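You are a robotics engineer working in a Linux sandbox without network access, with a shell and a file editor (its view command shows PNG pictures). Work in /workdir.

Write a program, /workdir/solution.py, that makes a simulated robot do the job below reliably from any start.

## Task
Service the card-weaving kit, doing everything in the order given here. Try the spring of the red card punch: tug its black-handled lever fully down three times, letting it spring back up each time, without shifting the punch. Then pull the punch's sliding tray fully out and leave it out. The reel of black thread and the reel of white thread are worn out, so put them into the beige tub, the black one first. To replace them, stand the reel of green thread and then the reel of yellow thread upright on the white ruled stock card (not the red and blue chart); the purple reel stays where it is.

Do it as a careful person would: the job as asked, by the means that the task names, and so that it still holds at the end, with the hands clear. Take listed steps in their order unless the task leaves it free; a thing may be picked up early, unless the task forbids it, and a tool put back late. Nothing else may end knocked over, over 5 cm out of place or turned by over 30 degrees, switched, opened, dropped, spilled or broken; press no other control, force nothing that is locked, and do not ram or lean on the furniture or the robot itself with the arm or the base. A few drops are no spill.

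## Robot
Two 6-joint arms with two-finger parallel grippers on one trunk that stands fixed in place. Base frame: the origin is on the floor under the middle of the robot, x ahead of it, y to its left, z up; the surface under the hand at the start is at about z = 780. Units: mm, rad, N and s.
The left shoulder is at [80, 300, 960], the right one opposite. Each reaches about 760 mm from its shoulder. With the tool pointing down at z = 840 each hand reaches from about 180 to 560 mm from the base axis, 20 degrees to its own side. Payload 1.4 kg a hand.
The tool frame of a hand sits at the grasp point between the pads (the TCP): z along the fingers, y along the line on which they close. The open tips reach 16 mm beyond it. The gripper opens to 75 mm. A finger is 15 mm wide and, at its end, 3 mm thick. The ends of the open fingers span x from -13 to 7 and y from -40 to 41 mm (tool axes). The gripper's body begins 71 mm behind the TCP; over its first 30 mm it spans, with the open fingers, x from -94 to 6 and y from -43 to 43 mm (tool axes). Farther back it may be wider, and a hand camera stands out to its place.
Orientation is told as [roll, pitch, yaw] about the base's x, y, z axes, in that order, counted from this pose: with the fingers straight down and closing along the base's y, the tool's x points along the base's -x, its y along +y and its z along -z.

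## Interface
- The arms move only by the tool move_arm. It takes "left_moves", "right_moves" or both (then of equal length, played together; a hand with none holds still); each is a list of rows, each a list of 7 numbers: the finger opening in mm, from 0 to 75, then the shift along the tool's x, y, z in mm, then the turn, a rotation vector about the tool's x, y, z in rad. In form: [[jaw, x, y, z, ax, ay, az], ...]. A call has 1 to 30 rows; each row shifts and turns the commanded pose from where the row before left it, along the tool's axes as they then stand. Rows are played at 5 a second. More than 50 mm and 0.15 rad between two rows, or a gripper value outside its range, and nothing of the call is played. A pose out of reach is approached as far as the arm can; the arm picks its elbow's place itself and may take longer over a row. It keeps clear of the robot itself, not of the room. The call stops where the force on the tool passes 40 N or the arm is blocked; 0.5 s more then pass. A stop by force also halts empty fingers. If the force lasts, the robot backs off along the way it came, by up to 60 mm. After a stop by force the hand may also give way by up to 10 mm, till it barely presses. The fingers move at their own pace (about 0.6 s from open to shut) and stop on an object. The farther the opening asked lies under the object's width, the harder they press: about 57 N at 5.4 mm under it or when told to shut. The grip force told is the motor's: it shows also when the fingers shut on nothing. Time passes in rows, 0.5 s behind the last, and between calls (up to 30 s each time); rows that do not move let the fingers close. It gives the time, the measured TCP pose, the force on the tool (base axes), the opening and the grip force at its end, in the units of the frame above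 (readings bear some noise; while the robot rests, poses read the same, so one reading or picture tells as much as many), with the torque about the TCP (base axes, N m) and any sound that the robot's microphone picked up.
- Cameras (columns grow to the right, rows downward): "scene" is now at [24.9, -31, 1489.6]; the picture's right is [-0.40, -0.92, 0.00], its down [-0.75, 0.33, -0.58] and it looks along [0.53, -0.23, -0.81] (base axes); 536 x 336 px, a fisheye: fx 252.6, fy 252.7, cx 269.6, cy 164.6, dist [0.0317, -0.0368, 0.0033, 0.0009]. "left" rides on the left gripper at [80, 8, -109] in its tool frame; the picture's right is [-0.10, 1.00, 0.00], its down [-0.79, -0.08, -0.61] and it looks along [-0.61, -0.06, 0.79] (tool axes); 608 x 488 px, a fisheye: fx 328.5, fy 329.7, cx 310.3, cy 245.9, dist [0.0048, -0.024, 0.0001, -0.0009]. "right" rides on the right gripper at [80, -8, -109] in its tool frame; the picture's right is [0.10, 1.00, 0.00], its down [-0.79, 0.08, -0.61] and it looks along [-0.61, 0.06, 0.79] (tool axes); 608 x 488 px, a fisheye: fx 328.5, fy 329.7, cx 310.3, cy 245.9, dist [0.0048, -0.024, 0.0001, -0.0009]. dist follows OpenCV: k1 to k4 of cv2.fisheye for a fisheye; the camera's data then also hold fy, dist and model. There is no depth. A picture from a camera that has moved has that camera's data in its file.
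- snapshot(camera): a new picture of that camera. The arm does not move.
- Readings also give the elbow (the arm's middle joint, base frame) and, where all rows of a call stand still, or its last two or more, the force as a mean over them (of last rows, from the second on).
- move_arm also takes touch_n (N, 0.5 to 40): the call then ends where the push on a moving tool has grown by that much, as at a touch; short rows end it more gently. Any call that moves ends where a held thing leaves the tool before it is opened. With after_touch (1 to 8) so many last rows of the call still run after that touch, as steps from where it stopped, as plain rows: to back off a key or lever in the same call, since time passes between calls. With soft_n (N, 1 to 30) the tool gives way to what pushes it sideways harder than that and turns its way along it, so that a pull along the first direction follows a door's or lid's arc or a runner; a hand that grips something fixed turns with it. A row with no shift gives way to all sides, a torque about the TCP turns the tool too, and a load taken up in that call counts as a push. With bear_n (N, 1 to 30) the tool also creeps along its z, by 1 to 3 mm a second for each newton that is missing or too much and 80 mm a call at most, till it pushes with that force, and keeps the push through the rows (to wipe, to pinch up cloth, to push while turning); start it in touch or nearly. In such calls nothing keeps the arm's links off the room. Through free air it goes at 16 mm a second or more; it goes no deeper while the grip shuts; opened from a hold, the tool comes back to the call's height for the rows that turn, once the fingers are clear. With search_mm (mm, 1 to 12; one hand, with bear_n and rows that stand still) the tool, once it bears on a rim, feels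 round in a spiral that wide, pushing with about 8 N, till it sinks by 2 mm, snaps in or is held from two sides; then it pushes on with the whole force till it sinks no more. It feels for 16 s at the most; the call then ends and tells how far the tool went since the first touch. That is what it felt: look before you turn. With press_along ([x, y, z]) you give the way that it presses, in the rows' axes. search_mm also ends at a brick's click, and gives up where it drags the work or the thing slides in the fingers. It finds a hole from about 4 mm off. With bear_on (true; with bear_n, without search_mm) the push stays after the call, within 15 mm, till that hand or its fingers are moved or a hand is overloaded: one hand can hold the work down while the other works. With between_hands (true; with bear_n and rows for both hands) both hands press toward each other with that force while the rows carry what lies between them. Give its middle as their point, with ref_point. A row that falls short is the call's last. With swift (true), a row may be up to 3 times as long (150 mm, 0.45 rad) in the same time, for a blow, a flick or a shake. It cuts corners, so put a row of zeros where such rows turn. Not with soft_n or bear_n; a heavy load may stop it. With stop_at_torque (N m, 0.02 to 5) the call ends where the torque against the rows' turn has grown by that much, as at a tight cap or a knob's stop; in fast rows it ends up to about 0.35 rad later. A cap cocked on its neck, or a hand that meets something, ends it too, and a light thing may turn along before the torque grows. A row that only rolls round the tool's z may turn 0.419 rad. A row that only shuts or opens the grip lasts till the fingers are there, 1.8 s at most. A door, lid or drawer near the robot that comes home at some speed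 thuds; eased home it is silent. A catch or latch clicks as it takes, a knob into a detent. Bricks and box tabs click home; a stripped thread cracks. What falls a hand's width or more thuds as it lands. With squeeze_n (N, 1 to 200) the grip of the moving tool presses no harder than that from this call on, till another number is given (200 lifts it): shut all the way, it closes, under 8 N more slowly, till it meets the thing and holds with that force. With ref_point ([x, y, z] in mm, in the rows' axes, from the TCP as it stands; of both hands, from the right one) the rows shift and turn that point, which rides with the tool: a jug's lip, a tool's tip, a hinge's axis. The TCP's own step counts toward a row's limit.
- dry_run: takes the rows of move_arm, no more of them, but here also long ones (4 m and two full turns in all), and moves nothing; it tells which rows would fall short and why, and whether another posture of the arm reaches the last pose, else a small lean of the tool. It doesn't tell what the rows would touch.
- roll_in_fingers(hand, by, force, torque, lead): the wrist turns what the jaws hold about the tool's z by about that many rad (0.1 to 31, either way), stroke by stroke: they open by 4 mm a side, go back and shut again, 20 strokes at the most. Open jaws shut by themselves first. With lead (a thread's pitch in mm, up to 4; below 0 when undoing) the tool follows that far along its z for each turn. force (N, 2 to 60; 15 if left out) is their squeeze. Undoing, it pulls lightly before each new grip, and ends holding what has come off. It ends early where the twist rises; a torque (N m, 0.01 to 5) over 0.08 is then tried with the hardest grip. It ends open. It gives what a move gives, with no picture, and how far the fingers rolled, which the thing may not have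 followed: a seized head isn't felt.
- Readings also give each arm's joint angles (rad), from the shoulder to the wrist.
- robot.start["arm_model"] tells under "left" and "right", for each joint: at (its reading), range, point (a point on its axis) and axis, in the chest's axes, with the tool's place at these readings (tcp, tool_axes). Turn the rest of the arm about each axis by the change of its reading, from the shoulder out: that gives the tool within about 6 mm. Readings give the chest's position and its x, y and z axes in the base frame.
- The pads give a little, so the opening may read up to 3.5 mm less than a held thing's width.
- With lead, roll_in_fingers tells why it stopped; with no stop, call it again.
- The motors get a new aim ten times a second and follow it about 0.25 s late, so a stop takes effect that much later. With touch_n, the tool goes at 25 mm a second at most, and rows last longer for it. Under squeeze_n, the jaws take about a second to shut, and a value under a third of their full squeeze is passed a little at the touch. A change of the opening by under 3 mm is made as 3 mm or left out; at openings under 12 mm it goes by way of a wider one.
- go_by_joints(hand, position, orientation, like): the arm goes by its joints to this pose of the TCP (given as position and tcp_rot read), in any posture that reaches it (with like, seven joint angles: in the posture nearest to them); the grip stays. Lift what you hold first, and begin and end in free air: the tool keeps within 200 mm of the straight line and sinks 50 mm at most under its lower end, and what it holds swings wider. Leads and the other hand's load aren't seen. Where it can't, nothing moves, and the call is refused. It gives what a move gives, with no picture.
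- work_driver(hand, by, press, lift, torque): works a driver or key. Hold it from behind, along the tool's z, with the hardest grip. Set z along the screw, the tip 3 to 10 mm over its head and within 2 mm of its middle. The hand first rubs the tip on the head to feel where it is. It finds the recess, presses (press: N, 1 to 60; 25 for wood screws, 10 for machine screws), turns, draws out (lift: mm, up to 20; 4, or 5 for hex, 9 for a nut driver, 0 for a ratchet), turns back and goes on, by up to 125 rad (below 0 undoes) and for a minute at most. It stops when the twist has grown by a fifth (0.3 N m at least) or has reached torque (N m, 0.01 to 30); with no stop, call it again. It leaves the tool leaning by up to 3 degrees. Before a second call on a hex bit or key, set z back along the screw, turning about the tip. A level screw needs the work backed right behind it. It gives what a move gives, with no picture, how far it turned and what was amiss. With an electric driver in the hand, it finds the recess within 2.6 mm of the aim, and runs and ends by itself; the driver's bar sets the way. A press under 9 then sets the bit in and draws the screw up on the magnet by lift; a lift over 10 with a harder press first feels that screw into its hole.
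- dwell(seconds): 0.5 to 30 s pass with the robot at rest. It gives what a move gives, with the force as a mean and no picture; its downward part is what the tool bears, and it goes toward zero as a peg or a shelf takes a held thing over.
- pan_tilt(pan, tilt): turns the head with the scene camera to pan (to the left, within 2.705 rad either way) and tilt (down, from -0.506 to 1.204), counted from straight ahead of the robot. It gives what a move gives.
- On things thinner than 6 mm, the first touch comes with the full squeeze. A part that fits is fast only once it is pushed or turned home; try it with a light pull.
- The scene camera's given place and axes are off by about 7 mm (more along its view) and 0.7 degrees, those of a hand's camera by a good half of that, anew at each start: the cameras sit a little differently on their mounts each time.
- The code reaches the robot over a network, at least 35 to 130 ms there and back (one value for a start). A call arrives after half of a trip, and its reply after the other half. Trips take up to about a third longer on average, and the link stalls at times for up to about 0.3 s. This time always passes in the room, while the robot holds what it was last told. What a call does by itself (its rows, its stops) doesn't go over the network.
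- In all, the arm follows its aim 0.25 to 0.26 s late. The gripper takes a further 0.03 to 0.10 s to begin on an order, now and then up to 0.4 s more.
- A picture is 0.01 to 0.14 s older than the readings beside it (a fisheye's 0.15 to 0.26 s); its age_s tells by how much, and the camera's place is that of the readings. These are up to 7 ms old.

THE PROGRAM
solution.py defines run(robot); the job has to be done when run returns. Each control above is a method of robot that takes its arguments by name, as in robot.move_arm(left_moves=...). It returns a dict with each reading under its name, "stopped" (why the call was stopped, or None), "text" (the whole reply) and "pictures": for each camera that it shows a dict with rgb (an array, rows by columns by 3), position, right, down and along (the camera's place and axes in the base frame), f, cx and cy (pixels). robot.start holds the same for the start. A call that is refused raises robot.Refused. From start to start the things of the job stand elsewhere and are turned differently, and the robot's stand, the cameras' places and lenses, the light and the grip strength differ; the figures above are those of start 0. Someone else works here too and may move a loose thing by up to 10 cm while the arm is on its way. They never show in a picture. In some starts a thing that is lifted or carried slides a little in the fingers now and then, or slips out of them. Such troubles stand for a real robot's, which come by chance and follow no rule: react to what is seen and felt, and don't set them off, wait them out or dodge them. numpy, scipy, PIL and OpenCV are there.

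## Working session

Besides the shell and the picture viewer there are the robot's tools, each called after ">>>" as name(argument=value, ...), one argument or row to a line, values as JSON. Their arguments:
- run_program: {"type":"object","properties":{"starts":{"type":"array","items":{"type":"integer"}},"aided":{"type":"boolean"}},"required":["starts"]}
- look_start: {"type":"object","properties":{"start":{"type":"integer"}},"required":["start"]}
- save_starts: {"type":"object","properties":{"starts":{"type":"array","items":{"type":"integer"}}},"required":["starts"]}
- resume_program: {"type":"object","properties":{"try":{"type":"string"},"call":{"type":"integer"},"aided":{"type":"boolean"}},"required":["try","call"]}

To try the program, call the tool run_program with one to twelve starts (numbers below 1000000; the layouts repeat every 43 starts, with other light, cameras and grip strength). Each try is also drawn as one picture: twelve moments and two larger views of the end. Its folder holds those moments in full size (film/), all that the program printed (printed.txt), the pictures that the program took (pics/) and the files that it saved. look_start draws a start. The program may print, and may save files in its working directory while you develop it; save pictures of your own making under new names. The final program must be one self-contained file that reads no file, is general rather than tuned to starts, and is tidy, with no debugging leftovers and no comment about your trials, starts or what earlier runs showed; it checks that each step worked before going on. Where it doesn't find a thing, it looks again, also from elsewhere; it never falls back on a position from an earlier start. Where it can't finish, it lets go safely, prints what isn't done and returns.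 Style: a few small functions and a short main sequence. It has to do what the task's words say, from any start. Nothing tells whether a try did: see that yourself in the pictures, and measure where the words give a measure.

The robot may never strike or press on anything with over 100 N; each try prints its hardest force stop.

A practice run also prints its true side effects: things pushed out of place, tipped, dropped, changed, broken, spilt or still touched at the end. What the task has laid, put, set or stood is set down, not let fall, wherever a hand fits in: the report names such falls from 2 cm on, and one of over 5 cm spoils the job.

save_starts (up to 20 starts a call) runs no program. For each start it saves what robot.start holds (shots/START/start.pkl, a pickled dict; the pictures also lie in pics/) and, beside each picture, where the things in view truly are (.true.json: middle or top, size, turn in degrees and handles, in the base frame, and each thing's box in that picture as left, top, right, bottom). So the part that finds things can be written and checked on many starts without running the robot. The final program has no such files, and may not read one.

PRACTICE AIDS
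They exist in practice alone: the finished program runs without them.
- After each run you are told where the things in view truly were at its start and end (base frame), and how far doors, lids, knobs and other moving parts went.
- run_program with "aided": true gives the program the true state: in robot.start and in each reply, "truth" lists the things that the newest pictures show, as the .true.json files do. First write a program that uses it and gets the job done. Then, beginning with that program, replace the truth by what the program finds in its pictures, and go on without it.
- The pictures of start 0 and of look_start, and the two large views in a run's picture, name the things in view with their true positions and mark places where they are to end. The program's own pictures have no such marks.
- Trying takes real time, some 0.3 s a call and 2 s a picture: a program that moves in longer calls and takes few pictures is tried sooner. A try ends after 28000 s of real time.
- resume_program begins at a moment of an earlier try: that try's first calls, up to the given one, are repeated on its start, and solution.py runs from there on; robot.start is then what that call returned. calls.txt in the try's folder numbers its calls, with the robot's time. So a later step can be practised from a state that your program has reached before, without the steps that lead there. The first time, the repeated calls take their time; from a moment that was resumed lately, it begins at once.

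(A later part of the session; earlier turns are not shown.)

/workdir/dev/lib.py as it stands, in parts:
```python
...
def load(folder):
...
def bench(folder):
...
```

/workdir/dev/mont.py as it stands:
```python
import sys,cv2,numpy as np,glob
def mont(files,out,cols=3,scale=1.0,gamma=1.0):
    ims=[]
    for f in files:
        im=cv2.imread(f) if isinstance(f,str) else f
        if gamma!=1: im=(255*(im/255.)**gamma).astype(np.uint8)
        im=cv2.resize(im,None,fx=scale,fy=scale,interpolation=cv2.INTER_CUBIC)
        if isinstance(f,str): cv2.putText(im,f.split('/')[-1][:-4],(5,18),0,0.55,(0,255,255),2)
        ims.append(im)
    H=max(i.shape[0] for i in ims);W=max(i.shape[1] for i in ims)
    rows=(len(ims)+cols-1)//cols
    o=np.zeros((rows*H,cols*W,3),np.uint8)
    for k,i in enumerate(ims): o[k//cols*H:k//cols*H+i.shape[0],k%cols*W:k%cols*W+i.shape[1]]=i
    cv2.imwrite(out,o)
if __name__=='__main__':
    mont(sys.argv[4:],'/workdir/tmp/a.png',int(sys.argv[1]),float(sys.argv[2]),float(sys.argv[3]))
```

```bash
cd /workdir; sed -n 209,556p runs/066_start106/log.txt | grep -v "^   view" | cut -c1-190 | grep -v "steer r\|steer l" | head -230
```

```text
== state 182
#183 314s move_reel>arrived>inspect>view_point>travel>park>travel>_drop l n11 [289.2 399.5 984.1] y2 t5 l0 F[ 0.7 -0.4  0.1] w62.0 g0.1
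#184 317s move_reel>arrived>inspect>view_point>travel>_drop r n10 [ 581.1 -387.7  968.2] y-0 t30 l0 F[-3.8 -0.1 -0.1] w74.9 g0.0
#186 picture 26 right move_reel>arrived>inspect>refresh>look>view
   fit tub v1 n1 [ 703.4 -410.5  780. ] yaw0 up1.00 s0.77 moved [-0.8 -1.3  0. ] 0.1s
   fit known white v1 n1 [ 683.6 -138.2  805.5] yaw0 up1.00 s0.67 moved [ 0.1 -1.5  0. ] 0.1s
   fit known purple v1 n1 [ 576.  -419.8  801.5] yaw0 up1.00 s0.85 moved [-2.4 -0.1  0. ] 0.1s
#187 321s move_reel>arrived>inspect>view_point>travel>_drop r n9 [ 587.9 -145.3  942.5] y3 t35 l0 F[-3.8 -1.4 -0.8] w74.9 g0.0
#189 picture 27 right move_reel>arrived>inspect>refresh>look>view
   fit card v1 n1 [534.7 -92.6 780. ] yaw36 up1.00 s0.91 moved [-0.3  3.5  0. ] 0.0s
   fit dish v1 n1 [ 682.1 -120.8  780. ] yaw0 up1.00 s0.79 moved [-1.1  0.4  0. ] 0.1s
   fit known black v1 n1 [ 683.8 -104.6  805.5] yaw0 up1.00 s0.81 moved [0.3 0.8 0. ] 0.1s
   fit known white v1 n1 [ 683.9 -136.8  805.5] yaw0 up1.00 s0.76 moved [ 0.4 -0.1  0. ] 0.0s
   fit known green v1 n1 [505.5  -4.2 801.5] yaw0 up1.00 s0.85 moved [-0.3  0.3  0. ] 0.1s
   plan_pick ['black', 'tub'] right [ 675.2 -110.5  875.6] y63 t40 l-24 .. [ 680.3 -111.4  823.6] y63 t40 l-24 .. [ 680.3 -111.4  823.6] y63 t40 l-24 3.1s
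#190 329s move_reel>pick>approach>travel>_drop r n12 [ 674.7 -111.6  878.9] y62 t40 l-24 F[-10.4  -2.3  -0.2] w74.9 g0.0
#191 332s move_reel>pick>approach>grip>_drop r n5 [ 674.8 -109.   877.9] y63 t40 l-24 F[-8.  -1.8 -0.6] w46.2 g0.2
#192 333s move_reel>pick>approach>steer>_drop r n5 [ 675.5 -110.8  878.4] y63 t40 l-24 F[-2.7 -0.9  0.4] w46.2 g0.0
#194 picture 28 right move_reel>pick>approach>refresh>look>view
   fit card v1 n1 [534.8 -92.9 780. ] yaw36 up1.00 s0.91 moved [ 0.1 -0.2  0. ] 0.1s
   fit known black v1 n1 [ 685.4 -105.6  805.5] yaw0 up1.00 s0.78 moved [ 1.6 -1.   0. ] 0.1s
   fit known white v1 n1 [ 686.3 -139.1  805.5] yaw0 up1.00 s0.79 moved [ 2.5 -3.2  0. ] 0.0s
#195 337s move_reel>pick>follow>steer>_drop r n6 [ 677.9 -111.5  858.4] y63 t40 l-24 F[-4.8 -0.5  1.5] w46.2 g0.1
#196 339s move_reel>pick>follow>steer>_drop r n6 [ 679.4 -112.2  841.3] y63 t40 l-24 F[-6.4 -0.9  0.1] w46.2 g0.0
#197 341s move_reel>pick>follow>steer>_drop r n6 [ 684.7 -110.9  827.6] y63 t40 l-24 F[ 0.4 -0.2  1.7] w46.2 g0.1
#198 342s move_reel>pick>follow>steer>_drop r n5 [ 682.1 -113.   814.3] y63 t40 l-24 F[ 6.5  1.4 -0.4] w46.2 g0.0
#199 344s move_reel>pick>follow>steer>_drop r n5 [ 679.3 -113.4  815.8] y63 t40 l-23 F[-3.8 -0.2 -1.1] w46.2 g0.0
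#200 345s move_reel>pick>follow>steer>_drop r n5 [ 679.9 -113.7  821.1] y63 t39 l-23 F[-3.2 -0.5 -2.1] w46.2 g0.1
#201 347s move_reel>pick>follow>steer>_drop r n5 [ 682.8 -113.3  824.6] y63 t40 l-24 F[ 5.   1.3 -0.5] w46.2 g0.0
#202 348s move_reel>pick>follow>steer>_drop r n5 [ 681.4 -112.4  820.3] y63 t40 l-24 F[ 8.2  2.2 -1.5] w46.2 g0.0
#203 350s move_reel>pick>follow>steer>_drop r n5 [ 682.3 -113.5  825.3] y63 t40 l-24 F[ 8.1  1.9 -1.3] w46.2 g0.0
#204 353s move_reel>pick>grip>_drop r n5 [ 683.  -113.2  829.2] y63 t40 l-25 F[ 2.1  0.4 -0.8] w26.1 g17.1
#205 355s move_reel>pick>rise>steer>_drop r n5 [ 679.2 -112.9  831.5] y63 t40 l-24 F[ 5.   1.2 -1.9] w26.1 g16.4 in hand [0.2 0.1 0.2] tilt 4/1 foot 788
#206 357s move_reel>pick>rise>steer>_drop r n7 [ 676.4 -111.4  856.7] y63 t40 l-23 F[ 0.  -0.8 -1.7] w26.1 g17.0 in hand [-1.   0.5  1.2] tilt 4/1 foot 814
== DROP black 6 6
#207 358s move_reel>pick>rise>steer>_drop r n6 [ 677.7 -111.8  877.2] y63 t40 l-24 F[ 0.  -1.1 -2.2] w26.1 g17.0 in hand [-1.7  1.6  2.2] tilt 5/0 foot 833
#208 360s move_reel>pick>rise>steer>_drop r n3 [ 677.  -110.7  877. ] y63 t40 l-24 F[-0.7 -0.1 -2. ] w34.0 g0.2 in hand [57.7 11.4 19.2] tilt 0/0 foot 784
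#209 363s move_reel>pick>rise>steer>_drop r n4 [ 679.5 -110.6  885.3] y63 t40 l-25 F[-0.1 -0.8 -1.3] w0.0 g24.5 in hand [62.3 18.3 23.4] tilt 0/1 foot 784
#211 367s recover>let_go>grip>_drop r n5 [ 679.5 -110.6  885.3] y63 t40 l-25 F[-1.7 -0.8 -1.3] w45.9 g0.1
#212 369s recover>withdraw>steer>_drop r n5 [ 678.1 -110.9  891.4] y63 t40 l-25 F[ 1.2  0.  -2.4] w45.9 g0.0
#213 370s recover>withdraw>steer>_drop r n6 [ 677.8 -111.   907.2] y62 t40 l-25 F[4.2 0.6 0. ] w45.9 g0.0
#214 372s recover>withdraw>steer>_drop r n5 [ 675.5 -110.2  911.2] y62 t40 l-25 F[ 0.6 -1.3 -1.3] w45.9 g0.0
#215 374s recover>withdraw>steer>_drop r n6 [ 676.3 -109.2  943.3] y62 t41 l-27 F[-7.2 -2.  -2.7] w45.9 g0.0
#216 375s recover>withdraw>steer>_drop r n5 [ 673.9 -109.9  936.7] y62 t40 l-25 F[-1.  -1.2  0.3] w45.9 g0.1
#217 379s move_reel>arrived>inspect>view_point>travel>_drop r n16 [ 582.3 -388.3  958.8] y0 t29 l-0 F[10.9 -1.   2.4] w45.9 g0.1
#219 picture 29 right move_reel>arrived>inspect>refresh>look>view
   fit tub v1 n1 [ 705.9 -410.8  780. ] yaw0 up1.00 s0.71 moved [ 2.5 -0.3  0. ] 0.1s
   fit known white v1 n1 [ 686.  -137.6  805.5] yaw0 up1.00 s0.67 moved [-0.3  1.5  0. ] 0.1s
   fit known purple v1 n1 [ 577.6 -422.3  801.5] yaw0 up1.00 s0.86 moved [ 1.6 -2.5  0. ] 0.1s
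#220 384s move_reel>arrived>inspect>view_point>travel>_drop r n9 [ 592.7 -142.   941.6] y3 t35 l-0 F[-9.7 -3.  -3.4] w45.9 g0.1
#222 picture 30 right move_reel>arrived>inspect>refresh>look>view
   fit card v1 n1 [534.5 -93.1 780. ] yaw36 up1.00 s0.89 moved [-0.2 -0.5  0. ] 0.0s
   fit dish v1 n1 [ 684.2 -121.5  780. ] yaw0 up1.00 s0.80 moved [-0.9 -0.1  0. ] 0.1s
   fit known black v1 n1 [ 690.  -106.2  805.5] yaw0 up1.00 s0.39 moved [-0.1 -1.8  0. ] 0.1s
   fit black v2 n7939 [512.6 -95.2 801.5] yaw0 up1.00 s0.44 moved [-177.6    9.2   -4. ] 0.2s
   fit fallen black v2 n103207 [ 695.4 -113.8  798. ] yaw145 up0.00 s0.74 moved [ 5.2 -9.3 -7.5] 0.7s
   fit fallen black v2 n11376 [ 672.5 -109.4  807.4] yaw147 up0.43 s0.72 moved [-17.6  -5.    1.9] 0.2s
   fit known black v2 n11376 [ 665.3 -118.5  802.2] yaw172 up0.38 s0.57 moved [-24.8 -14.   -3.3] 0.1s
   fit known white v1 n1 [ 684.2 -137.4  805.5] yaw0 up1.00 s0.77 moved [-2.1  1.7  0. ] 0.0s
   fit known green v1 n1 [505.3  -5.1 801.5] yaw0 up1.00 s0.85 moved [-0.6 -0.6  0. ] 0.0s
#223 389s move_reel>free_black>move_reel>arrived>inspect>view_point>travel>_drop r n5 [ 485.1 -112.7  933.4] y-4 t14 l0 F[-0.9 -0.9 -2.5] w45.9 g0.0
#225 picture 31 right move_reel>free_black>move_reel>arrived>inspect>refresh>look>view
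   fit card v1 n1 [535.8 -92.6 780. ] yaw36 up1.00 s0.92 moved [1.  0.1 0. ] 0.0s
   fit known green v1 n1 [507.1  -3.6 801.5] yaw0 up1.00 s0.85 moved [1.2 0.9 0. ] 0.1s
   fit known yellow v1 n1 [ 486.1 -294.7  801.5] yaw0 up1.00 s0.86 moved [-0.5 -1.9  0. ] 0.1s
#226 393s move_reel>free_black>move_reel>arrived>inspect>view_point>travel>_drop r n6 [ 594.9 -153.7  950.7] y-5 t30 l0 F[5.2 1.8 2.7] w45.9 g0.1
#228 picture 32 right move_reel>free_black>move_reel>arrived>inspect>refresh>look>view
   fit card v1 n1 [535.8 -92.6 780. ] yaw36 up1.00 s0.90 moved [0. 0. 0.] 0.0s
   fit dish v1 n1 [ 686.  -121.4  780. ] yaw0 up1.00 s0.80 moved [0.8 0.  0. ] 0.1s
   fit tub v1 n1 [ 706.7 -412.7  780. ] yaw0 up1.00 s0.60 moved [ 0.8 -1.9  0. ] 0.1s
   fit fallen black v1 n1 [ 696.3 -114.2  798. ] yaw141 up0.00 s0.79 moved [ 1.  -0.5  0. ] 0.1s
   fit known white v1 n1 [ 686.3 -137.   805.5] yaw0 up1.00 s0.80 moved [2.1 0.4 0. ] 0.0s
   fit known green v1 n1 [506.2  -3.8 801.5] yaw0 up1.00 s0.85 moved [0.4 0.7 0. ] 0.1s
   plan_pick ['white', 'card'] right [ 676.6 -142.7  874.7] y46 t50 l-8 .. [ 681.7 -143.8  822.7] y46 t50 l-8 .. [ 681.7 -143.8  822.7] y46 t50 l-8 2.7s
#229 400s move_reel>free_black>move_reel>pick>approach>travel>_drop r n10 [ 675.1 -141.8  876.7] y45 t50 l-8 F[-8.5  0.1  0.1] w45.9 g0.0
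#230 402s move_reel>free_black>move_reel>pick>approach>grip>_drop r n5 [ 675.1 -141.8  876.7] y45 t50 l-8 F[-5.4 -0.1  0.3] w45.9 g0.0
#231 404s move_reel>free_black>move_reel>pick>approach>steer>_drop r n5 [ 677.3 -141.6  874.7] y46 t50 l-8 F[-4.5  0.  -0.3] w45.9 g0.0
#233 picture 33 right move_reel>free_black>move_reel>pick>approach>refresh>look>view
   fit known white v1 n1 [ 686.5 -137.8  805.5] yaw0 up1.00 s0.70 moved [ 0.2 -0.8  0. ] 0.1s
#234 407s move_reel>free_black>move_reel>pick>follow>steer>_drop r n6 [ 679.  -144.   859.2] y46 t50 l-8 F[-7.2 -0.7 -0.1] w45.9 g0.1
#235 409s move_reel>free_black>move_reel>pick>follow>steer>_drop r n6 [ 681.1 -145.9  843.1] y46 t50 l-8 F[-0.5  1.   1.8] w45.9 g0.0
#236 410s move_reel>free_black>move_reel>pick>follow>steer>_drop r n5 [ 681.3 -144.6  841.3] y46 t50 l-8 F[1.9 0.5 2. ] w45.9 g0.0
#237 412s move_reel>free_black>move_reel>pick>follow>steer>_drop r n6 [ 681.2 -144.6  821.9] y46 t50 l-8 F[0.9 0.1 1.4] w45.9 g0.0
#238 415s move_reel>free_black>move_reel>pick>grip>_drop r n5 [ 682.7 -144.8  820.1] y46 t50 l-8 F[4.4 0.1 0.9] w27.1 g16.8
#239 417s move_reel>free_black>move_reel>pick>rise>steer>_drop r n6 [ 679.4 -145.3  823.1] y46 t50 l-7 F[ 3.8  1.5 -1.7] w27.1 g16.8 in hand [2.  0.3 1.7] tilt 1/1 foot 784
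#240 419s move_reel>free_black>move_reel>pick>rise>steer>_drop r n7 [ 673.5 -144.6  851.2] y46 t49 l-6 F[ 2.6  0.8 -1.8] w27.1 g16.5 in hand [ 3.  -0.7  0.8] tilt 2/2 foot 812
#242 picture 34 right move_reel>free_black>move_reel>pick>look>view
   plan_put ['card'] right [ 497.  -111.4  848.8] y-3 t50 l-8 .. [ 503.3 -111.   815.8] y-3 t50 l-8 .. [ 503.3 -111.   815.8] y-3 t50 l-8 0.2s
#243 424s move_reel>free_black>move_reel>put>approach>travel>_drop r n15 [ 499.5 -112.2  852.4] y-3 t50 l-8 F[ 2.  -1.   2.6] w27.1 g16.6 in hand [-2.8 -1.8  3.9] tilt 1/0 foot 816
== SLIDE white 8.99467099660228 0.24834688714780367
#244 426s move_reel>free_black>move_reel>put>approach>steer>_drop r n5 [ 496.5 -112.5  847.5] y-3 t50 l-8 F[ 0.6 -0.5  1. ] w27.1 g16.6 in hand [5.5 1.  4.6] tilt 0/14 foot 811
#246 picture 35 right move_reel>free_black>move_reel>put>approach>refresh>look>view
   fit card v1 n1 [534.9 -93.2 780. ] yaw36 up1.00 s0.92 moved [-0.8 -0.7  0. ] 0.0s
#247 429s move_reel>free_black>move_reel>put>set_down>follow>steer>_drop r n5 [ 497.9 -112.1  838.5] y-3 t50 l-8 F[0.3 0.2 1.1] w27.1 g16.3 in hand [7.5 2.3 4.9] tilt 0/15 foot 801
#248 431s move_reel>free_black>move_reel>put>set_down>follow>steer>_drop r n5 [ 499.9 -112.   828.1] y-3 t51 l-8 F[-0.6 -0.3  2.1] w27.1 g16.3 in hand [7.9 3.3 5.3] tilt 1/14 foot 790
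#249 433s move_reel>free_black>move_reel>put>set_down>follow>steer>_drop r n6 [ 502.5 -110.3  817.5] y-4 t51 l-8 F[-2.6 -1.2  2.6] w27.1 g16.9 in hand [6.2 1.9 5.2] tilt 1/13 foot 781
#250 434s move_reel>free_black>move_reel>put>set_down>follow>steer>_drop r n5 [ 503.7 -110.3  817.7] y-3 t51 l-8 F[-4.5 -1.5  3.1] w27.1 g16.6 in hand [6.7 3.3 4.7] tilt 0/13 foot 781
#251 436s move_reel>free_black>move_reel>put>set_down>follow>steer>_drop r n5 [ 504.4 -110.   817.6] y-3 t51 l-8 F[-3.6 -2.   2.2] w27.1 g16.8 in hand [6.5 2.9 4.8] tilt 0/14 foot 781
#252 438s move_reel>free_black>move_reel>put>set_down>follow>steer>_drop r n5 [ 505.1 -109.8  817.9] y-3 t51 l-8 F[-0.1  0.   1.3] w27.1 g16.3 in hand [6.6 2.6 5.2] tilt 0/14 foot 781
#253 439s move_reel>free_black>move_reel>put>set_down>follow>steer>_drop r n5 [ 505.  -109.7  817.9] y-3 t51 l-8 F[-1.   0.5  2.8] w27.1 g16.3 in hand [6.6 2.5 5.2] tilt 0/14 foot 781
#254 441s move_reel>free_black>move_reel>put>set_down>follow>steer>_drop r n5 [ 504.8 -109.5  817.7] y-3 t51 l-8 F[0.3 1.2 1.9] w27.1 g16.5 in hand [6.4 2.2 5.2] tilt 0/13 foot 781
#255 442s move_reel>free_black>move_reel>put>set_down>follow>steer>_drop r n5 [ 504.9 -110.   817.7] y-3 t51 l-8 F[1.  0.3 2.8] w27.1 g17.0 in hand [6.4 2.7 5.2] tilt 0/13 foot 781
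#256 444s move_reel>free_black>move_reel>put>set_down>steer>_drop r n5 [ 503.9 -109.4  816.4] y-3 t51 l-8 F[-0.5  0.6  3.8] w27.1 g17.2 in hand [5.  1.7 5. ] tilt 0/13 foot 781
#257 446s move_reel>free_black>move_reel>put>set_down>steer>_drop r n5 [ 504.7 -110.1  816.7] y-3 t51 l-8 F[-0.3  0.3  5.8] w27.1 g17.0 in hand [5.5 2.6 4.8] tilt 0/13 foot 781
#258 447s move_reel>free_black>move_reel>put>set_down>let_go>grip>_drop r n5 [ 507.1 -109.2  820.2] y-3 t52 l-8 F[-0.7  0.5  0.4] w45.9 g0.0
#259 448s move_reel>free_black>move_reel>put>set_down>rise>steer>_drop r n5 [ 487.4 -122.7  799.7] y-3 t50 l-8 F[ 3.8  1.4 -2.3] w45.9 g0.1
#260 451s move_reel>free_black>move_reel>put>set_down>rise>steer>_drop r n8 [ 491.2 -115.9  828.9] y-3 t49 l-8 F[-0.2 -1.  -2.9] w45.9 g0.1
#261 452s move_reel>free_black>move_reel>put>set_down>rise>steer>_drop r n6 [ 496.7 -111.3  849.2] y-3 t50 l-8 F[ 0.6 -0.6 -2.6] w45.9 g0.0
#262 454s move_reel>free_black>move_reel>put>set_down>grip>_drop r n5 [ 497.7 -111.6  850.5] y-3 t50 l-8 F[ 2.8  1.2 -2.8] w74.9 g0.1
#263 458s move_reel>free_black>move_reel>arrived>inspect>view_point>travel>park>travel>_drop r n15 [ 281.4 -406.9  995.1] y1 t5 l-1 F[-5.8  1.7 -3.8] w74.9 g0.0
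#264 462s move_reel>free_black>move_reel>arrived>inspect>view_point>travel>_drop l n15 [460.4 -37.3 914.9] y0 t29 l-0 F[-7.2  5.  -1.7] w62.0 g0.1
#266 picture 36 left move_reel>free_black>move_reel>arrived>inspect>refresh>look>view
   fit card v1 n1 [535.  -95.4 780. ] yaw36 up1.00 s0.91 moved [ 0.  -2.1  0. ] 0.0s
   fit known white v1 n1 [ 505.4 -101.7  809.5] yaw-43 up0.97 s0.86 moved [-5.7  7.1  0. ] 0.1s
   fit known green v1 n1 [505.9  -5.3 801.5] yaw0 up1.00 s0.90 moved [ 0.1 -0.8  0. ] 0.1s
#267 467s move_reel>free_black>move_reel>arrived>inspect>view_point>travel>park>travel>_drop l n15 [289.1 403.8 980.8] y1 t5 l0 F[6.2 1.1 1.8] w62.0 g0.1
#268 470s move_reel>free_black>move_reel>arrived>inspect>view_point>travel>_drop r n12 [ 450.4 -123.4  973.4] y-4 t14 l-0 F[-5.5 -2.6 -2.1] w74.9 g0.1
#270 picture 37 right move_reel>free_black>move_reel>arrived>inspect>refresh>look>view
   fit known white v1 n1 [ 507.6 -109.3  809.5] yaw-43 up0.97 s0.74 moved [ 2.2 -7.6  0. ] 0.0s
   fit known green v1 n1 [507.   -5.1 801.5] yaw0 up1.00 s0.81 moved [ 1.2 -0.6  0. ] 0.0s
   fit known yellow v1 n1 [ 486.2 -295.8  801.5] yaw0 up1.00 s0.81 moved [-0.3 -3.   0. ] 0.0s
#271 474s move_reel>free_black>inspect>view_point>travel>_drop r n6 [ 595.1 -152.5  933.7] y4 t34 l-0 F[-8.9 -1.6 -1.7] w74.9 g0.1
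#273 picture 38 right move_reel>free_black>inspect>refresh>look>view
   fit dish v1 n1 [ 686.7 -121.1  780. ] yaw0 up1.00 s0.80 moved [-0.8  0.7  0. ] 0.1s
   fit fallen black v3 n1 [ 695.7 -116.7  798. ] yaw140 up0.00 s0.75 moved [-2.  -2.6  0. ] 0.2s
   fit black v3 n8039 [ 757.  -171.8  801.5] yaw0 up1.00 s0.00 moved [ 59.3 -57.7   3.5] 0.2s
   fit fallen black v3 n104507 [ 695.7 -116.9  798. ] yaw139 up0.00 s0.70 moved [-2.  -2.7  0. ] 1.2s
   fit fallen black v3 n16704 [ 692.7 -120.3  805.4] yaw133 up0.96 s0.67 moved [-5.  -6.2  7.4] 0.3s
   fit known black v3 n16704 [ 681.1 -130.1  810.8] yaw-85 up0.64 s0.48 moved [-16.6 -15.9  12.8] 0.2s
   fit known white v1 n1 [ 508.4 -110.1  809.5] yaw-43 up0.97 s0.69 moved [ 0.8 -0.8  0. ] 0.0s
   fit known green v1 n1 [505.8  -3.1 801.5] yaw0 up1.00 s0.86 moved [-0.   1.4  0. ] 0.1s
#275 482s recover>grip>_drop r n5 [ 595.1 -150.7  933.8] y4 t34 l-0 F[-5.5 -1.8 -1.3] w74.9 g0.1
#276 483s recover>withdraw>steer>_drop r n5 [ 597.5 -150.   945.1] y4 t35 l-1 F[-7.8 -1.2 -1.5] w74.9 g0.0
#277 485s recover>withdraw>steer>_drop r n5 [ 594.2 -150.3  947.5] y4 t34 l-0 F[-4.7 -1.7 -1.4] w74.9 g0.0
#278 487s recover>withdraw>steer>_drop r n6 [ 592.2 -151.1  965.6] y4 t34 l-0 F[-5.2 -1.1 -2.6] w74.9 g0.1
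#279 488s recover>withdraw>steer>_drop r n5 [ 592.6 -149.8  977.1] y4 t34 l-0 F[-2.8 -2.  -0.1] w74.9 g0.0
#280 490s recover>withdraw>steer>_drop r n5 [ 590.2 -151.1  983.7] y4 t34 l-0 F[-6.9 -2.3 -2.8] w74.9 g0.1
#281 492s move_reel>arrived>inspect>view_point>travel>_drop r n9 [ 582.2 -392.4  963.2] y0 t29 l-1 F[ 8.  -1.2  0.9] w74.9 g0.1
#283 picture 39 right move_reel>arrived>inspect>refresh>look>view
   fit tub v1 n1 [ 709.7 -411.6  780. ] yaw0 up1.00 s0.75 moved [ 3.8 -0.8  0. ] 0.1s
   fit known purple v1 n1 [ 579.5 -423.2  801.5] yaw0 up1.00 s0.85 moved [ 1.8 -0.9  0. ] 0.1s
#284 497s move_reel>arrived>inspect>view_point>travel>_drop r n9 [ 598.7 -156.7  938.2] y5 t35 l-0 F[0.4 0.4 1.6] w74.9 g0.2
#286 picture 40 right move_reel>arrived>inspect>refresh>look>view
   fit dish v1 n1 [ 684.4 -123.2  780. ] yaw0 up1.00 s0.82 moved [-1.1  1.1  0. ] 0.1s
   fit fallen black v2 n1 [ 695.2 -117.4  798. ] yaw138 up0.00 s0.77 moved [-0.5 -0.7  0. ] 0.1s
   fit black v2 n8029 [530.4 -85.3 801.5] yaw0 up1.00 s0.00 moved [-165.3   31.4    3.5] 0.1s
   fit fallen black v2 n104377 [ 695.1 -117.5  798. ] yaw138 up0.00 s0.72 moved [-0.6 -0.8  0. ] 0.7s
   fit fallen black v2 n16704 [ 688.3 -121.6  806.6] yaw78 up0.98 s0.69 moved [-7.4 -4.9  8.6] 0.2s
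   fit known black v2 n16704 [ 689.6 -126.   809.1] yaw-105 up0.61 s0.52 moved [-6.1 -9.3 11.1] 0.1s
   fit known white v1 n1 [ 508.4 -111.   809.5] yaw-43 up0.97 s0.72 moved [ 0.8 -1.7  0. ] 0.0s
   fit known green v1 n1 [505.7  -4.1 801.5] yaw0 up1.00 s0.83 moved [-0.1  0.4  0. ] 0.1s
#288 504s recover>grip>_drop r n5 [ 599.1 -159.3  937.5] y5 t35 l-0 F[ 0.2 -0.8  2. ] w74.9 g0.1
#289 506s recover>withdraw>steer>_drop r n5 [ 598.3 -158.4  943.8] y5 t35 l-0 F[-6.4 -3.  -2.1] w74.9 g0.1
#290 507s recover>withdraw>steer>_drop r n6 [ 599.  -158.2  957.8] y5 t35 l-0 F[-6.4 -2.3 -2.3] w74.9 g0.0
#291 509s recover>withdraw>steer>_drop r n5 [ 595.8 -157.7  964.3] y4 t34 l-0 F[-5.2 -2.4 -2.4] w74.9 g0.0
#292 511s recover>withdraw>steer>_drop r n6 [ 594.3 -158.   975.8] y4 t34 l-0 F[-4.2 -0.9 -2.2] w74.9 g0.0
#293 512s recover>withdraw>steer>_drop r n5 [ 595.7 -157.   996.5] y4 t36 l-0 F[-7.1 -2.3 -2. ] w74.9 g0.0
#294 516s inspect>view_point>travel>park>travel>_drop r n13 [ 287.1 -408.8  996.4] y1 t5 l-1 F[ 5.6 -1.7  3. ] w74.9 g0.0
#295 519s inspect>view_point>travel>_drop l n12 [578.6 158.2 945.8] y-4 t40 l-0 F[ 3.5 -0.5  1.3] w62.0 g0.1
#297 picture 41 left inspect>refresh>look>view
   fit known punch v1 n1 [727.7 106.8 780. ] yaw-0 up1.00 s0.88 moved [0.9 0.7 0. ] 0.0s
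   fit card v1 n1 [537.1 -96.3 780. ] yaw38 up1.00 s0.80 moved [-0.1  6.6  0. ] 0.0s
   fit known green v1 n1 [506.4  -4.3 801.5] yaw0 up1.00 s0.85 moved [0.6 0.2 0. ] 0.1s
#298 524s inspect>view_point>travel>park>travel>_drop l n13 [285.1 405.3 992. ] y-0 t5 l-0 F[3.5 0.5 0.7] w62.0 g0.2
#299 527s inspect>view_point>travel>_drop r n14 [ 596.6 -161.8  922.8] y5 t30 l-0 F[-7.6 -2.8 -0.7] w74.9 g0.1
#301 picture 42 right inspect>refresh>look>view
   fit dish v1 n1 [ 684.8 -123.6  780. ] yaw0 up1.00 s0.81 moved [-0.2  1.5  0. ] 0.1s
   fit tub v1 n1 [ 707.8 -414.5  780. ] yaw0 up1.00 s0.60 moved [-1.9 -2.9  0. ] 0.1s
   fit fallen black v1 n1 [ 695.4 -117.8  798. ] yaw137 up0.00 s0.76 moved [ 0.3 -0.4  0. ] 0.1s
   fit known white v1 n1 [ 509.  -111.5  809.5] yaw-43 up0.97 s0.81 moved [ 1.4 -2.2  0. ] 0.0s
   fit known green v1 n1 [505.9  -4.2 801.5] yaw0 up1.00 s0.84 moved [0.1 0.3 0. ] 0.1s
#302 532s inspect>view_point>travel>_drop r n9 [ 588.  -393.6  957.2] y-0 t29 l-0 F[ 8.2 -1.5 -0.3] w74.9 g0.1
#304 picture 43 right inspect>refresh>look>view
   fit dish v1 n1 [ 684.6 -123.5  780. ] yaw0 up1.00 s0.76 moved [-0.2  0.   0. ] 0.1s
   fit tub v1 n1 [ 708.4 -412.4  780. ] yaw0 up1.00 s0.74 moved [-1.4 -0.8  0. ] 0.1s
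   fit fallen black v1 n1 [ 695.1 -116.9  798. ] yaw138 up0.00 s0.67 moved [ 0.1 -1.   0. ] 0.1s
   fit known purple v1 n1 [ 578.8 -422.9  801.5] yaw0 up1.00 s0.87 moved [-0.7  0.3  0. ] 0.1s
#305 537s inspect>view_point>travel>park>travel>_drop r n10 [ 285.9 -403.6  988.9] y-0 t5 l-0 F[ 4.  -1.2  2. ] w74.9 g0.0
#306 540s inspect>view_point>travel>_drop l n15 [460.1 -40.6 929.2] y1 t30 l-1 F[-5.3  4.6  0. ] w62.0 g0.0
#308 picture 44 left inspect>refresh>look>view
   fit card v1 n1 [535.3 -95.5 780. ] yaw36 up1.00 s0.90 moved [-1.8  0.9  0. ] 0.0s
   fit known white v1 n1 [ 505.5 -102.1  809.5] yaw-43 up0.97 s0.87 moved [-3.5  9.4  0. ] 0.1s
   fit known green v1 n1 [506.2  -5.2 801.5] yaw0 up1.00 s0.91 moved [ 0.4 -0.7  0. ] 0.1s
#309 546s move_reel>arrived>inspect>view_point>travel>park>travel>_drop l n15 [285.9 406.1 988.1] y0 t5 l-0 F[5.8 1.5 2.9] w62.0 g0.1
#310 549s move_reel>arrived>inspect>view_point>travel>_drop r n10 [ 583.8 -393.2  968.8] y-1 t30 l-0 F[-8.3  2.  -3.4] w74.9 g0.0
#312 picture 45 right move_reel>arrived>inspect>refresh>look>view
   fit tub v1 n1 [ 707.1 -412.1  780. ] yaw0 up1.00 s0.77 moved [-1.3  0.3  0. ] 0.1s
   fit known purple v1 n1 [ 577.7 -422.8  801.5] yaw0 up1.00 s0.86 moved [-1.7  0.3  0. ] 0.1s
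#313 553s move_reel>arrived>inspect>view_point>travel>_drop r n9 [ 601.  -155.4  930.4] y4 t35 l-0 F[-12.6  -3.5  -2.8] w74.9 g0.0
#315 picture 46 right move_reel>arrived>inspect>refresh>look>view
   fit dish v1 n1 [ 684.8 -124.   780. ] yaw0 up1.00 s0.81 moved [ 0.  -0.5  0. ] 0.1s
   fit fallen black v3 n1 [ 694.8 -116.7  798. ] yaw140 up0.00 s0.76 moved [-0.2 -0.8  0. ] 0.2s
   fit black v3 n8030 [ 662.7 -118.9  805.5] yaw0 up1.00 s0.00 moved [-32.3  -3.    7.5] 0.2s
   fit fallen black v3 n104390 [ 694.9 -116.8  798. ] yaw140 up0.00 s0.71 moved [-0.1 -0.9  0. ] 1.1s
   fit fallen black v3 n16704 [ 688.6 -122.5  807.6] yaw108 up0.97 s0.68 moved [-6.4 -6.6  9.6] 0.3s
   fit known black v3 n16704 [ 687.8 -128.6  809.2] yaw-70 up0.59 s0.51 moved [ -7.2 -12.7  11.2] 0.2s
   fit known white v1 n1 [ 508.6 -111.4  809.5] yaw-43 up0.97 s0.72 moved [ 3.1 -9.3  0. ] 0.0s
   fit known green v1 n1 [506.4  -4.1 801.5] yaw0 up1.00 s0.85 moved [0.5 0.4 0. ] 0.1s
#317 561s recover>grip>_drop r n5 [ 601.3 -155.4  930.7] y4 t35 l-0 F[-5.4 -0.9 -1.6] w74.9 g0.0
#318 563s recover>withdraw>steer>_drop r n5 [ 600.5 -155.5  939.5] y3 t35 l-0 F[-2.7 -1.3 -0.1] w74.9 g0.1
#319 564s recover>withdraw>steer>_drop r n5 [ 599.  -156.   947.2] y4 t35 l-0 F[-4.5 -1.7 -2.4] w74.9 g0.2
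#320 566s recover>withdraw>steer>_drop r n6 [ 597.9 -154.4  961. ] y4 t35 l-0 F[-4.8 -2.3 -3.3] w74.9 g0.1
#321 568s recover>withdraw>steer>_drop r n5 [ 598.1 -154.1  973.3] y4 t35 l-0 F[-4.7 -1.9 -2.1] w74.9 g0.1
#322 569s recover>withdraw>steer>_drop r n5 [ 595.7 -154.   980.5] y3 t35 l-0 F[-3.3 -2.5 -1.8] w74.9 g0.0
#323 572s move_reel>arrived>inspect>view_point>travel>_drop r n9 [ 588.5 -393.2  962.8] y-0 t30 l-0 F[ 1.2  0.1 -0.5] w74.9 g0.0
#325 picture 47 right move_reel>arrived>inspect>refresh>look>view
   fit dish v1 n1 [ 684.9 -123.8  780. ] yaw0 up1.00 s0.75 moved [0.3 0.6 0. ] 0.1s
   fit tub v1 n1 [ 709.  -412.6  780. ] yaw0 up1.00 s0.77 moved [ 1.9 -0.5  0. ] 0.1s
   fit known purple v1 n1 [ 579.6 -423.4  801.5] yaw0 up1.00 s0.86 moved [ 1.8 -0.5  0. ] 0.1s
#326 576s move_reel>arrived>inspect>view_point>travel>_drop r n9 [ 599.1 -154.4  933.5] y4 t35 l-0 F[8.  1.7 3.1] w74.9 g0.1
#328 picture 48 right move_reel>arrived>inspect>refresh>look>view
   fit dish v1 n1 [ 684.6 -123.3  780. ] yaw0 up1.00 s0.82 moved [0. 1. 0.] 0.1s
   fit fallen black v2 n1 [ 695.4 -117.7  798. ] yaw138 up0.00 s0.77 moved [ 0.6 -1.   0. ] 0.1s
   fit black v2 n8020 [530.1 -84.9 801.5] yaw0 up1.00 s0.00 moved [-164.7   31.8    3.5] 0.1s
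   fit fallen black v2 n104260 [ 695.5 -117.7  798. ] yaw137 up0.00 s0.72 moved [ 0.7 -1.   0. ] 0.7s
   fit fallen black v2 n16704 [ 678.7 -125.7  809.8] yaw47 up0.75 s0.67 moved [-16.1  -9.   11.8] 0.2s
   fit known black v2 n16704 [ 662.4 -120.5  802.7] yaw157 up0.45 s0.53 moved [-32.4  -3.8   4.7] 0.1s
   fit known white v1 n1 [ 508.5 -110.7  809.5] yaw-43 up0.97 s0.72 moved [-0.1  0.7  0. ] 0.0s
   fit known green v1 n1 [505.2  -3.2 801.5] yaw0 up1.00 s0.83 moved [-0.6  1.3  0. ] 0.0s
#330 583s recover>grip>_drop r n5 [ 599.6 -157.   932.9] y4 t35 l-0 F[2.9 1.3 1.4] w74.9 g0.1
#331 585s recover>withdraw>steer>_drop r n5 [ 598.6 -157.3  934.2] y4 t34 l-0 F[-2.6 -1.  -2.2] w74.9 g0.0
#332 587s recover>withdraw>steer>_drop r n6 [ 597.5 -157.   953.2] y4 t35 l-0 F[-3.2 -1.2 -1.7] w74.9 g0.0
#333 588s recover>withdraw>steer>_drop r n5 [ 597.2 -155.7  964. ] y4 t35 l-0 F[-2.2 -1.6 -1.9] w74.9 g0.1
#334 590s recover>withdraw>steer>_drop r n5 [ 595.5 -157.3  970.4] y4 t35 l-0 F[-2.4 -0.7 -2.3] w74.9 g0.1
#335 592s recover>withdraw>steer>_drop r n6 [ 595.1 -155.   993.6] y4 t36 l-0 F[-7.9 -3.1 -3.7] w74.9 g0.1
#336 594s move_reel>arrived>inspect>view_point>travel>_drop r n9 [ 586.4 -394.   955.8] y-0 t29 l-0 F[ 7.7 -1.4  0.4] w74.9 g0.1
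#338 picture 49 right move_reel>arrived>inspect>refresh>look>view
   fit dish v1 n1 [ 684.6 -124.7  780. ] yaw0 up1.00 s0.76 moved [-0.6  0.6  0. ] 0.1s
   fit tub v1 n1 [ 709.1 -412.3  780. ] yaw0 up1.00 s0.73 moved [0.1 0.2 0. ] 0.1s
   fit fallen black v1 n1 [ 695.6 -118.4  798. ] yaw137 up0.00 s0.68 moved [ 0.2 -0.7  0. ] 0.1s
```

```bash
cd /workdir; cat dev/lib.py; python3 - <<'E'
import pickle,numpy as np
np.set_printoptions(precision=0,suppress=True,linewidth=200)
d=pickle.load(open('runs/066_start106/bench.pkl','rb'))
for p in d['plays']:
    if 243<=p['n']<=262: print(p['n'],p['where'][-40:],1000*(p['aim']-p['q']),p['F'])
E
sed -n 255,262p runs/066_start106/calls.txt | cut -c1-600
```

```text
import sys, pickle, glob, time, json, os
sys.path.insert(0,'/workdir/dev')
from mont import mont
def source(*names):
    return ''.join(open(f).read() for f in sorted(glob.glob('/workdir/src/*.py')) if not names or os.path.basename(f)[0] in names)
exec(source()); from scipy.optimize import least_squares
np.set_printoptions(precision=2, suppress=True, linewidth=170)
class FakeRobot:
    def __init__(s,start): s.start=start
class Data: pass
def load(folder):
    d=pickle.load(open(folder+'/data.pkl','rb')); D=Data(); D.raw=d
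    D.robot=FakeRobot(d['start'])
    D.hands={s:Hand(D.robot,s) for s in ('right','left')}
    for s,h in D.hands.items(): h.errors=d['hands'][s]['errors']; h.tips=d['hands'][s]['tips']
    def mk(x):
        v=View.__new__(View); v.__dict__.update(x)
        if x['side']!='scene': v.hand=D.hands[x['side']]
        return v
    D.views=[mk(x) for x in d['views']]; D.scene=[mk(x) for x in d['scene']]
    D.ties=[(D.views[a],D.views[b],r,s) for a,b,r,s in d['ties']]
    D.truth=list(d['truth'])
    n=int(folder.split('start')[-1])
    for f in glob.glob(f'/workdir/shots/{n}/pics/*.true.json'):
        for t in json.load(open(f))['things']:
            if not any(u['name']==t['name'] and length(np.subtract(u['centre'],t['centre']))<5 for u in D.truth): D.truth.append(t)
    T={}
    by=lambda n:[t for t in D.truth if t['name']==n]
    t=by('card punch lever')[0]
    yaw=np.arctan2(t['axis'][0],-t['axis'][1])
    T['punch']=rigid(shift=[*t['pivot'][:2],TABLE])@about(Z,yaw)@rigid(shift=-120*X)
    for n,k in (('waste tub','tub'),('bead dish','dish'),('pasteboard stock card','card')):
        if by(n): t=by(n)[0]; T[k]=rigid(Z*rad(t['yaw'] if k=='card' else 0),[*t['centre'][:2],TABLE])
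    T.setdefault('dish',T['punch']@rigid(shift=[-40,-230,0]))
    D.T=T; D.reels=[np.array([*t['centre'][:2],np.mean(t['foot_top_z'])]) for t in by('thread spool')]
    return D
def dots(v,pts,im,col,s=1):
    for u in v.pixels(np.asarray(pts,float)):
        if abs(u).max()<2000: cv2.circle(im,tuple(np.round((u+.5)*s*16-8).astype(int)),10,col,-1,cv2.LINE_AA,4)
def truth_things(D,f):
    G=pickle.load(open(f+'/gauge.pkl','rb')) if os.path.exists(f+'/gauge.pkl') else np.eye(4)
    T={k:G@p for k,p in D.T.items()}; R=carry(G,np.array(D.reels)); loc=carry(np.linalg.inv(T['punch']),R)
    rest=sorted([i for i in range(len(R)) if loc[i,2]<23 and length(loc[i,:2]-[-150,-530])>5],key=lambda i:-loc[i,1])
    for i,c in enumerate(R):
        name=('black' if loc[i,1]>-230 else 'white') if loc[i,2]>23 else 'purple' if i not in rest else ['green','yellow'][rest.index(i)]
        T[name]=rigid(shift=c)
    T['lever']=T['punch']@lever_frame(0); T['tray']=T['punch']@rigid(shift=TAB)
    return T
def bench(folder):
    d=pickle.load(open(folder+'/bench.pkl','rb')); b=Bench(FakeRobot(d['start'])); b.raw=d
    H={h.side:h for h in b.hands}
    for s,h in H.items(): h.errors=d['hands'][s]['errors']; h.tips=d['hands'][s]['tips']
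    for x in d['views']:
        v=View.__new__(View); v.__dict__.update(x); v.hand=H[x['side']]
        v.rgb=cv2.imdecode(x['rgb'],1); v.free=cv2.imdecode(x['free'],0); v.find_tones(300); b.views.append(v)
    b.ties=[(b.views[a],b.views[c],r,s) for a,c,r,s in d['ties']]; b.things=d['things']; b.H=H
    return b
COLS=[(0,255,0),(0,0,255),(255,255,0),(255,0,255),(0,255,255),(255,128,0)]
def draw(v,things,s=1.0,gamma=0.7,crop=None,terms=None):
    im=(255*(v.rgb[...,::-1]/255.)**gamma).astype(np.uint8); im=cv2.resize(im,None,fx=s,fy=s,interpolation=cv2.INTER_CUBIC)
    for n,p in things.items():
        for k,t in enumerate(PATTERNS.get(n,[])):
            if terms is None or k in terms: dots(v,carry(p,t[1]),im,COLS[k],s)
    if crop is not None:
        c,r=crop; u=(v.pixels(np.array([c],float))[0]*s).astype(int); r=int(r*s)
        im=cv2.copyMakeBorder(im,2*r,2*r,2*r,2*r,cv2.BORDER_CONSTANT); u=np.clip(u,-r,np.array(im.shape[1::-1])-3*r)
        im=im[u[1]+r:u[1]+3*r,u[0]+r:u[0]+3*r]
    return np.ascontiguousarray(im[::-1,::-1])
LYING = about(Z, np.arange(12) * np.pi / 12) @ about(Y, np.pi / 2)
243 lack>move_reel>put>approach>travel>_drop [ 3.  4.  9. -9.  6.  6.] [ 2. -1.  3.]
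244 black>move_reel>put>approach>steer>_drop [ 5.  3.  4. -4.  8. 11.] [ 1. -0.  1.]
247 ove_reel>put>set_down>follow>steer>_drop [  5.   5.  12. -22.   8.   8.] [0. 0. 1.]
248 ove_reel>put>set_down>follow>steer>_drop [  5.  10.   6. -16.   7.   1.] [-1. -0.  2.]
249 ove_reel>put>set_down>follow>steer>_drop [ 1. 14. -3.  2.  1. -5.] [-3. -1.  3.]
250 ove_reel>put>set_down>follow>steer>_drop [-1. 15. -6. 18. -2. -8.] [-4. -2.  3.]
251 ove_reel>put>set_down>follow>steer>_drop [-4. 13. -1. 22. -7. -7.] [-4. -2.  2.]
252 ove_reel>put>set_down>follow>steer>_drop [-3. 12.  7. 24. -3. -3.] [-0.  0.  1.]
253 ove_reel>put>set_down>follow>steer>_drop [-3. 10. 15. 27.  2.  0.] [-1.  0.  3.]
254 ove_reel>put>set_down>follow>steer>_drop [-3.  9. 18. 38.  8.  3.] [0. 1. 2.]
255 ove_reel>put>set_down>follow>steer>_drop [ 3. -2.  3. 11.  2. -1.] [1. 0. 3.]
256 black>move_reel>put>set_down>steer>_drop [ 1.  5.  0.  8.  2. -1.] [-0.  1.  4.]
257 black>move_reel>put>set_down>steer>_drop [ 1. 14.  2. -1.  2. -1.] [-0.  0.  6.]
258 move_reel>put>set_down>let_go>grip>_drop [ 3. 18.  4.  6.  6.  1.] [-1.  0.  0.]
259 >move_reel>put>set_down>rise>steer>_drop [ 12. -23. -91. 143.  14.   4.] [ 4.  1. -2.]
260 >move_reel>put>set_down>rise>steer>_drop [  3.  -5. -21.   1.   2.   4.] [-0. -1. -3.]
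261 >move_reel>put>set_down>rise>steer>_drop [  1.  -7. -13.  -7.  -2.   2.] [ 1. -1. -3.]
262 _black>move_reel>put>set_down>grip>_drop [  3.  -5. -13.  -4.  -0.   4.] [ 3.  1. -3.]
255 442.3 s move_arm
256 443.9 s move_arm
257 445.5 s move_arm
258 446.9 s move_arm
259 448.4 s move_arm
260 450.6 s move_arm
261 452.4 s move_arm
262 454.2 s move_arm
```

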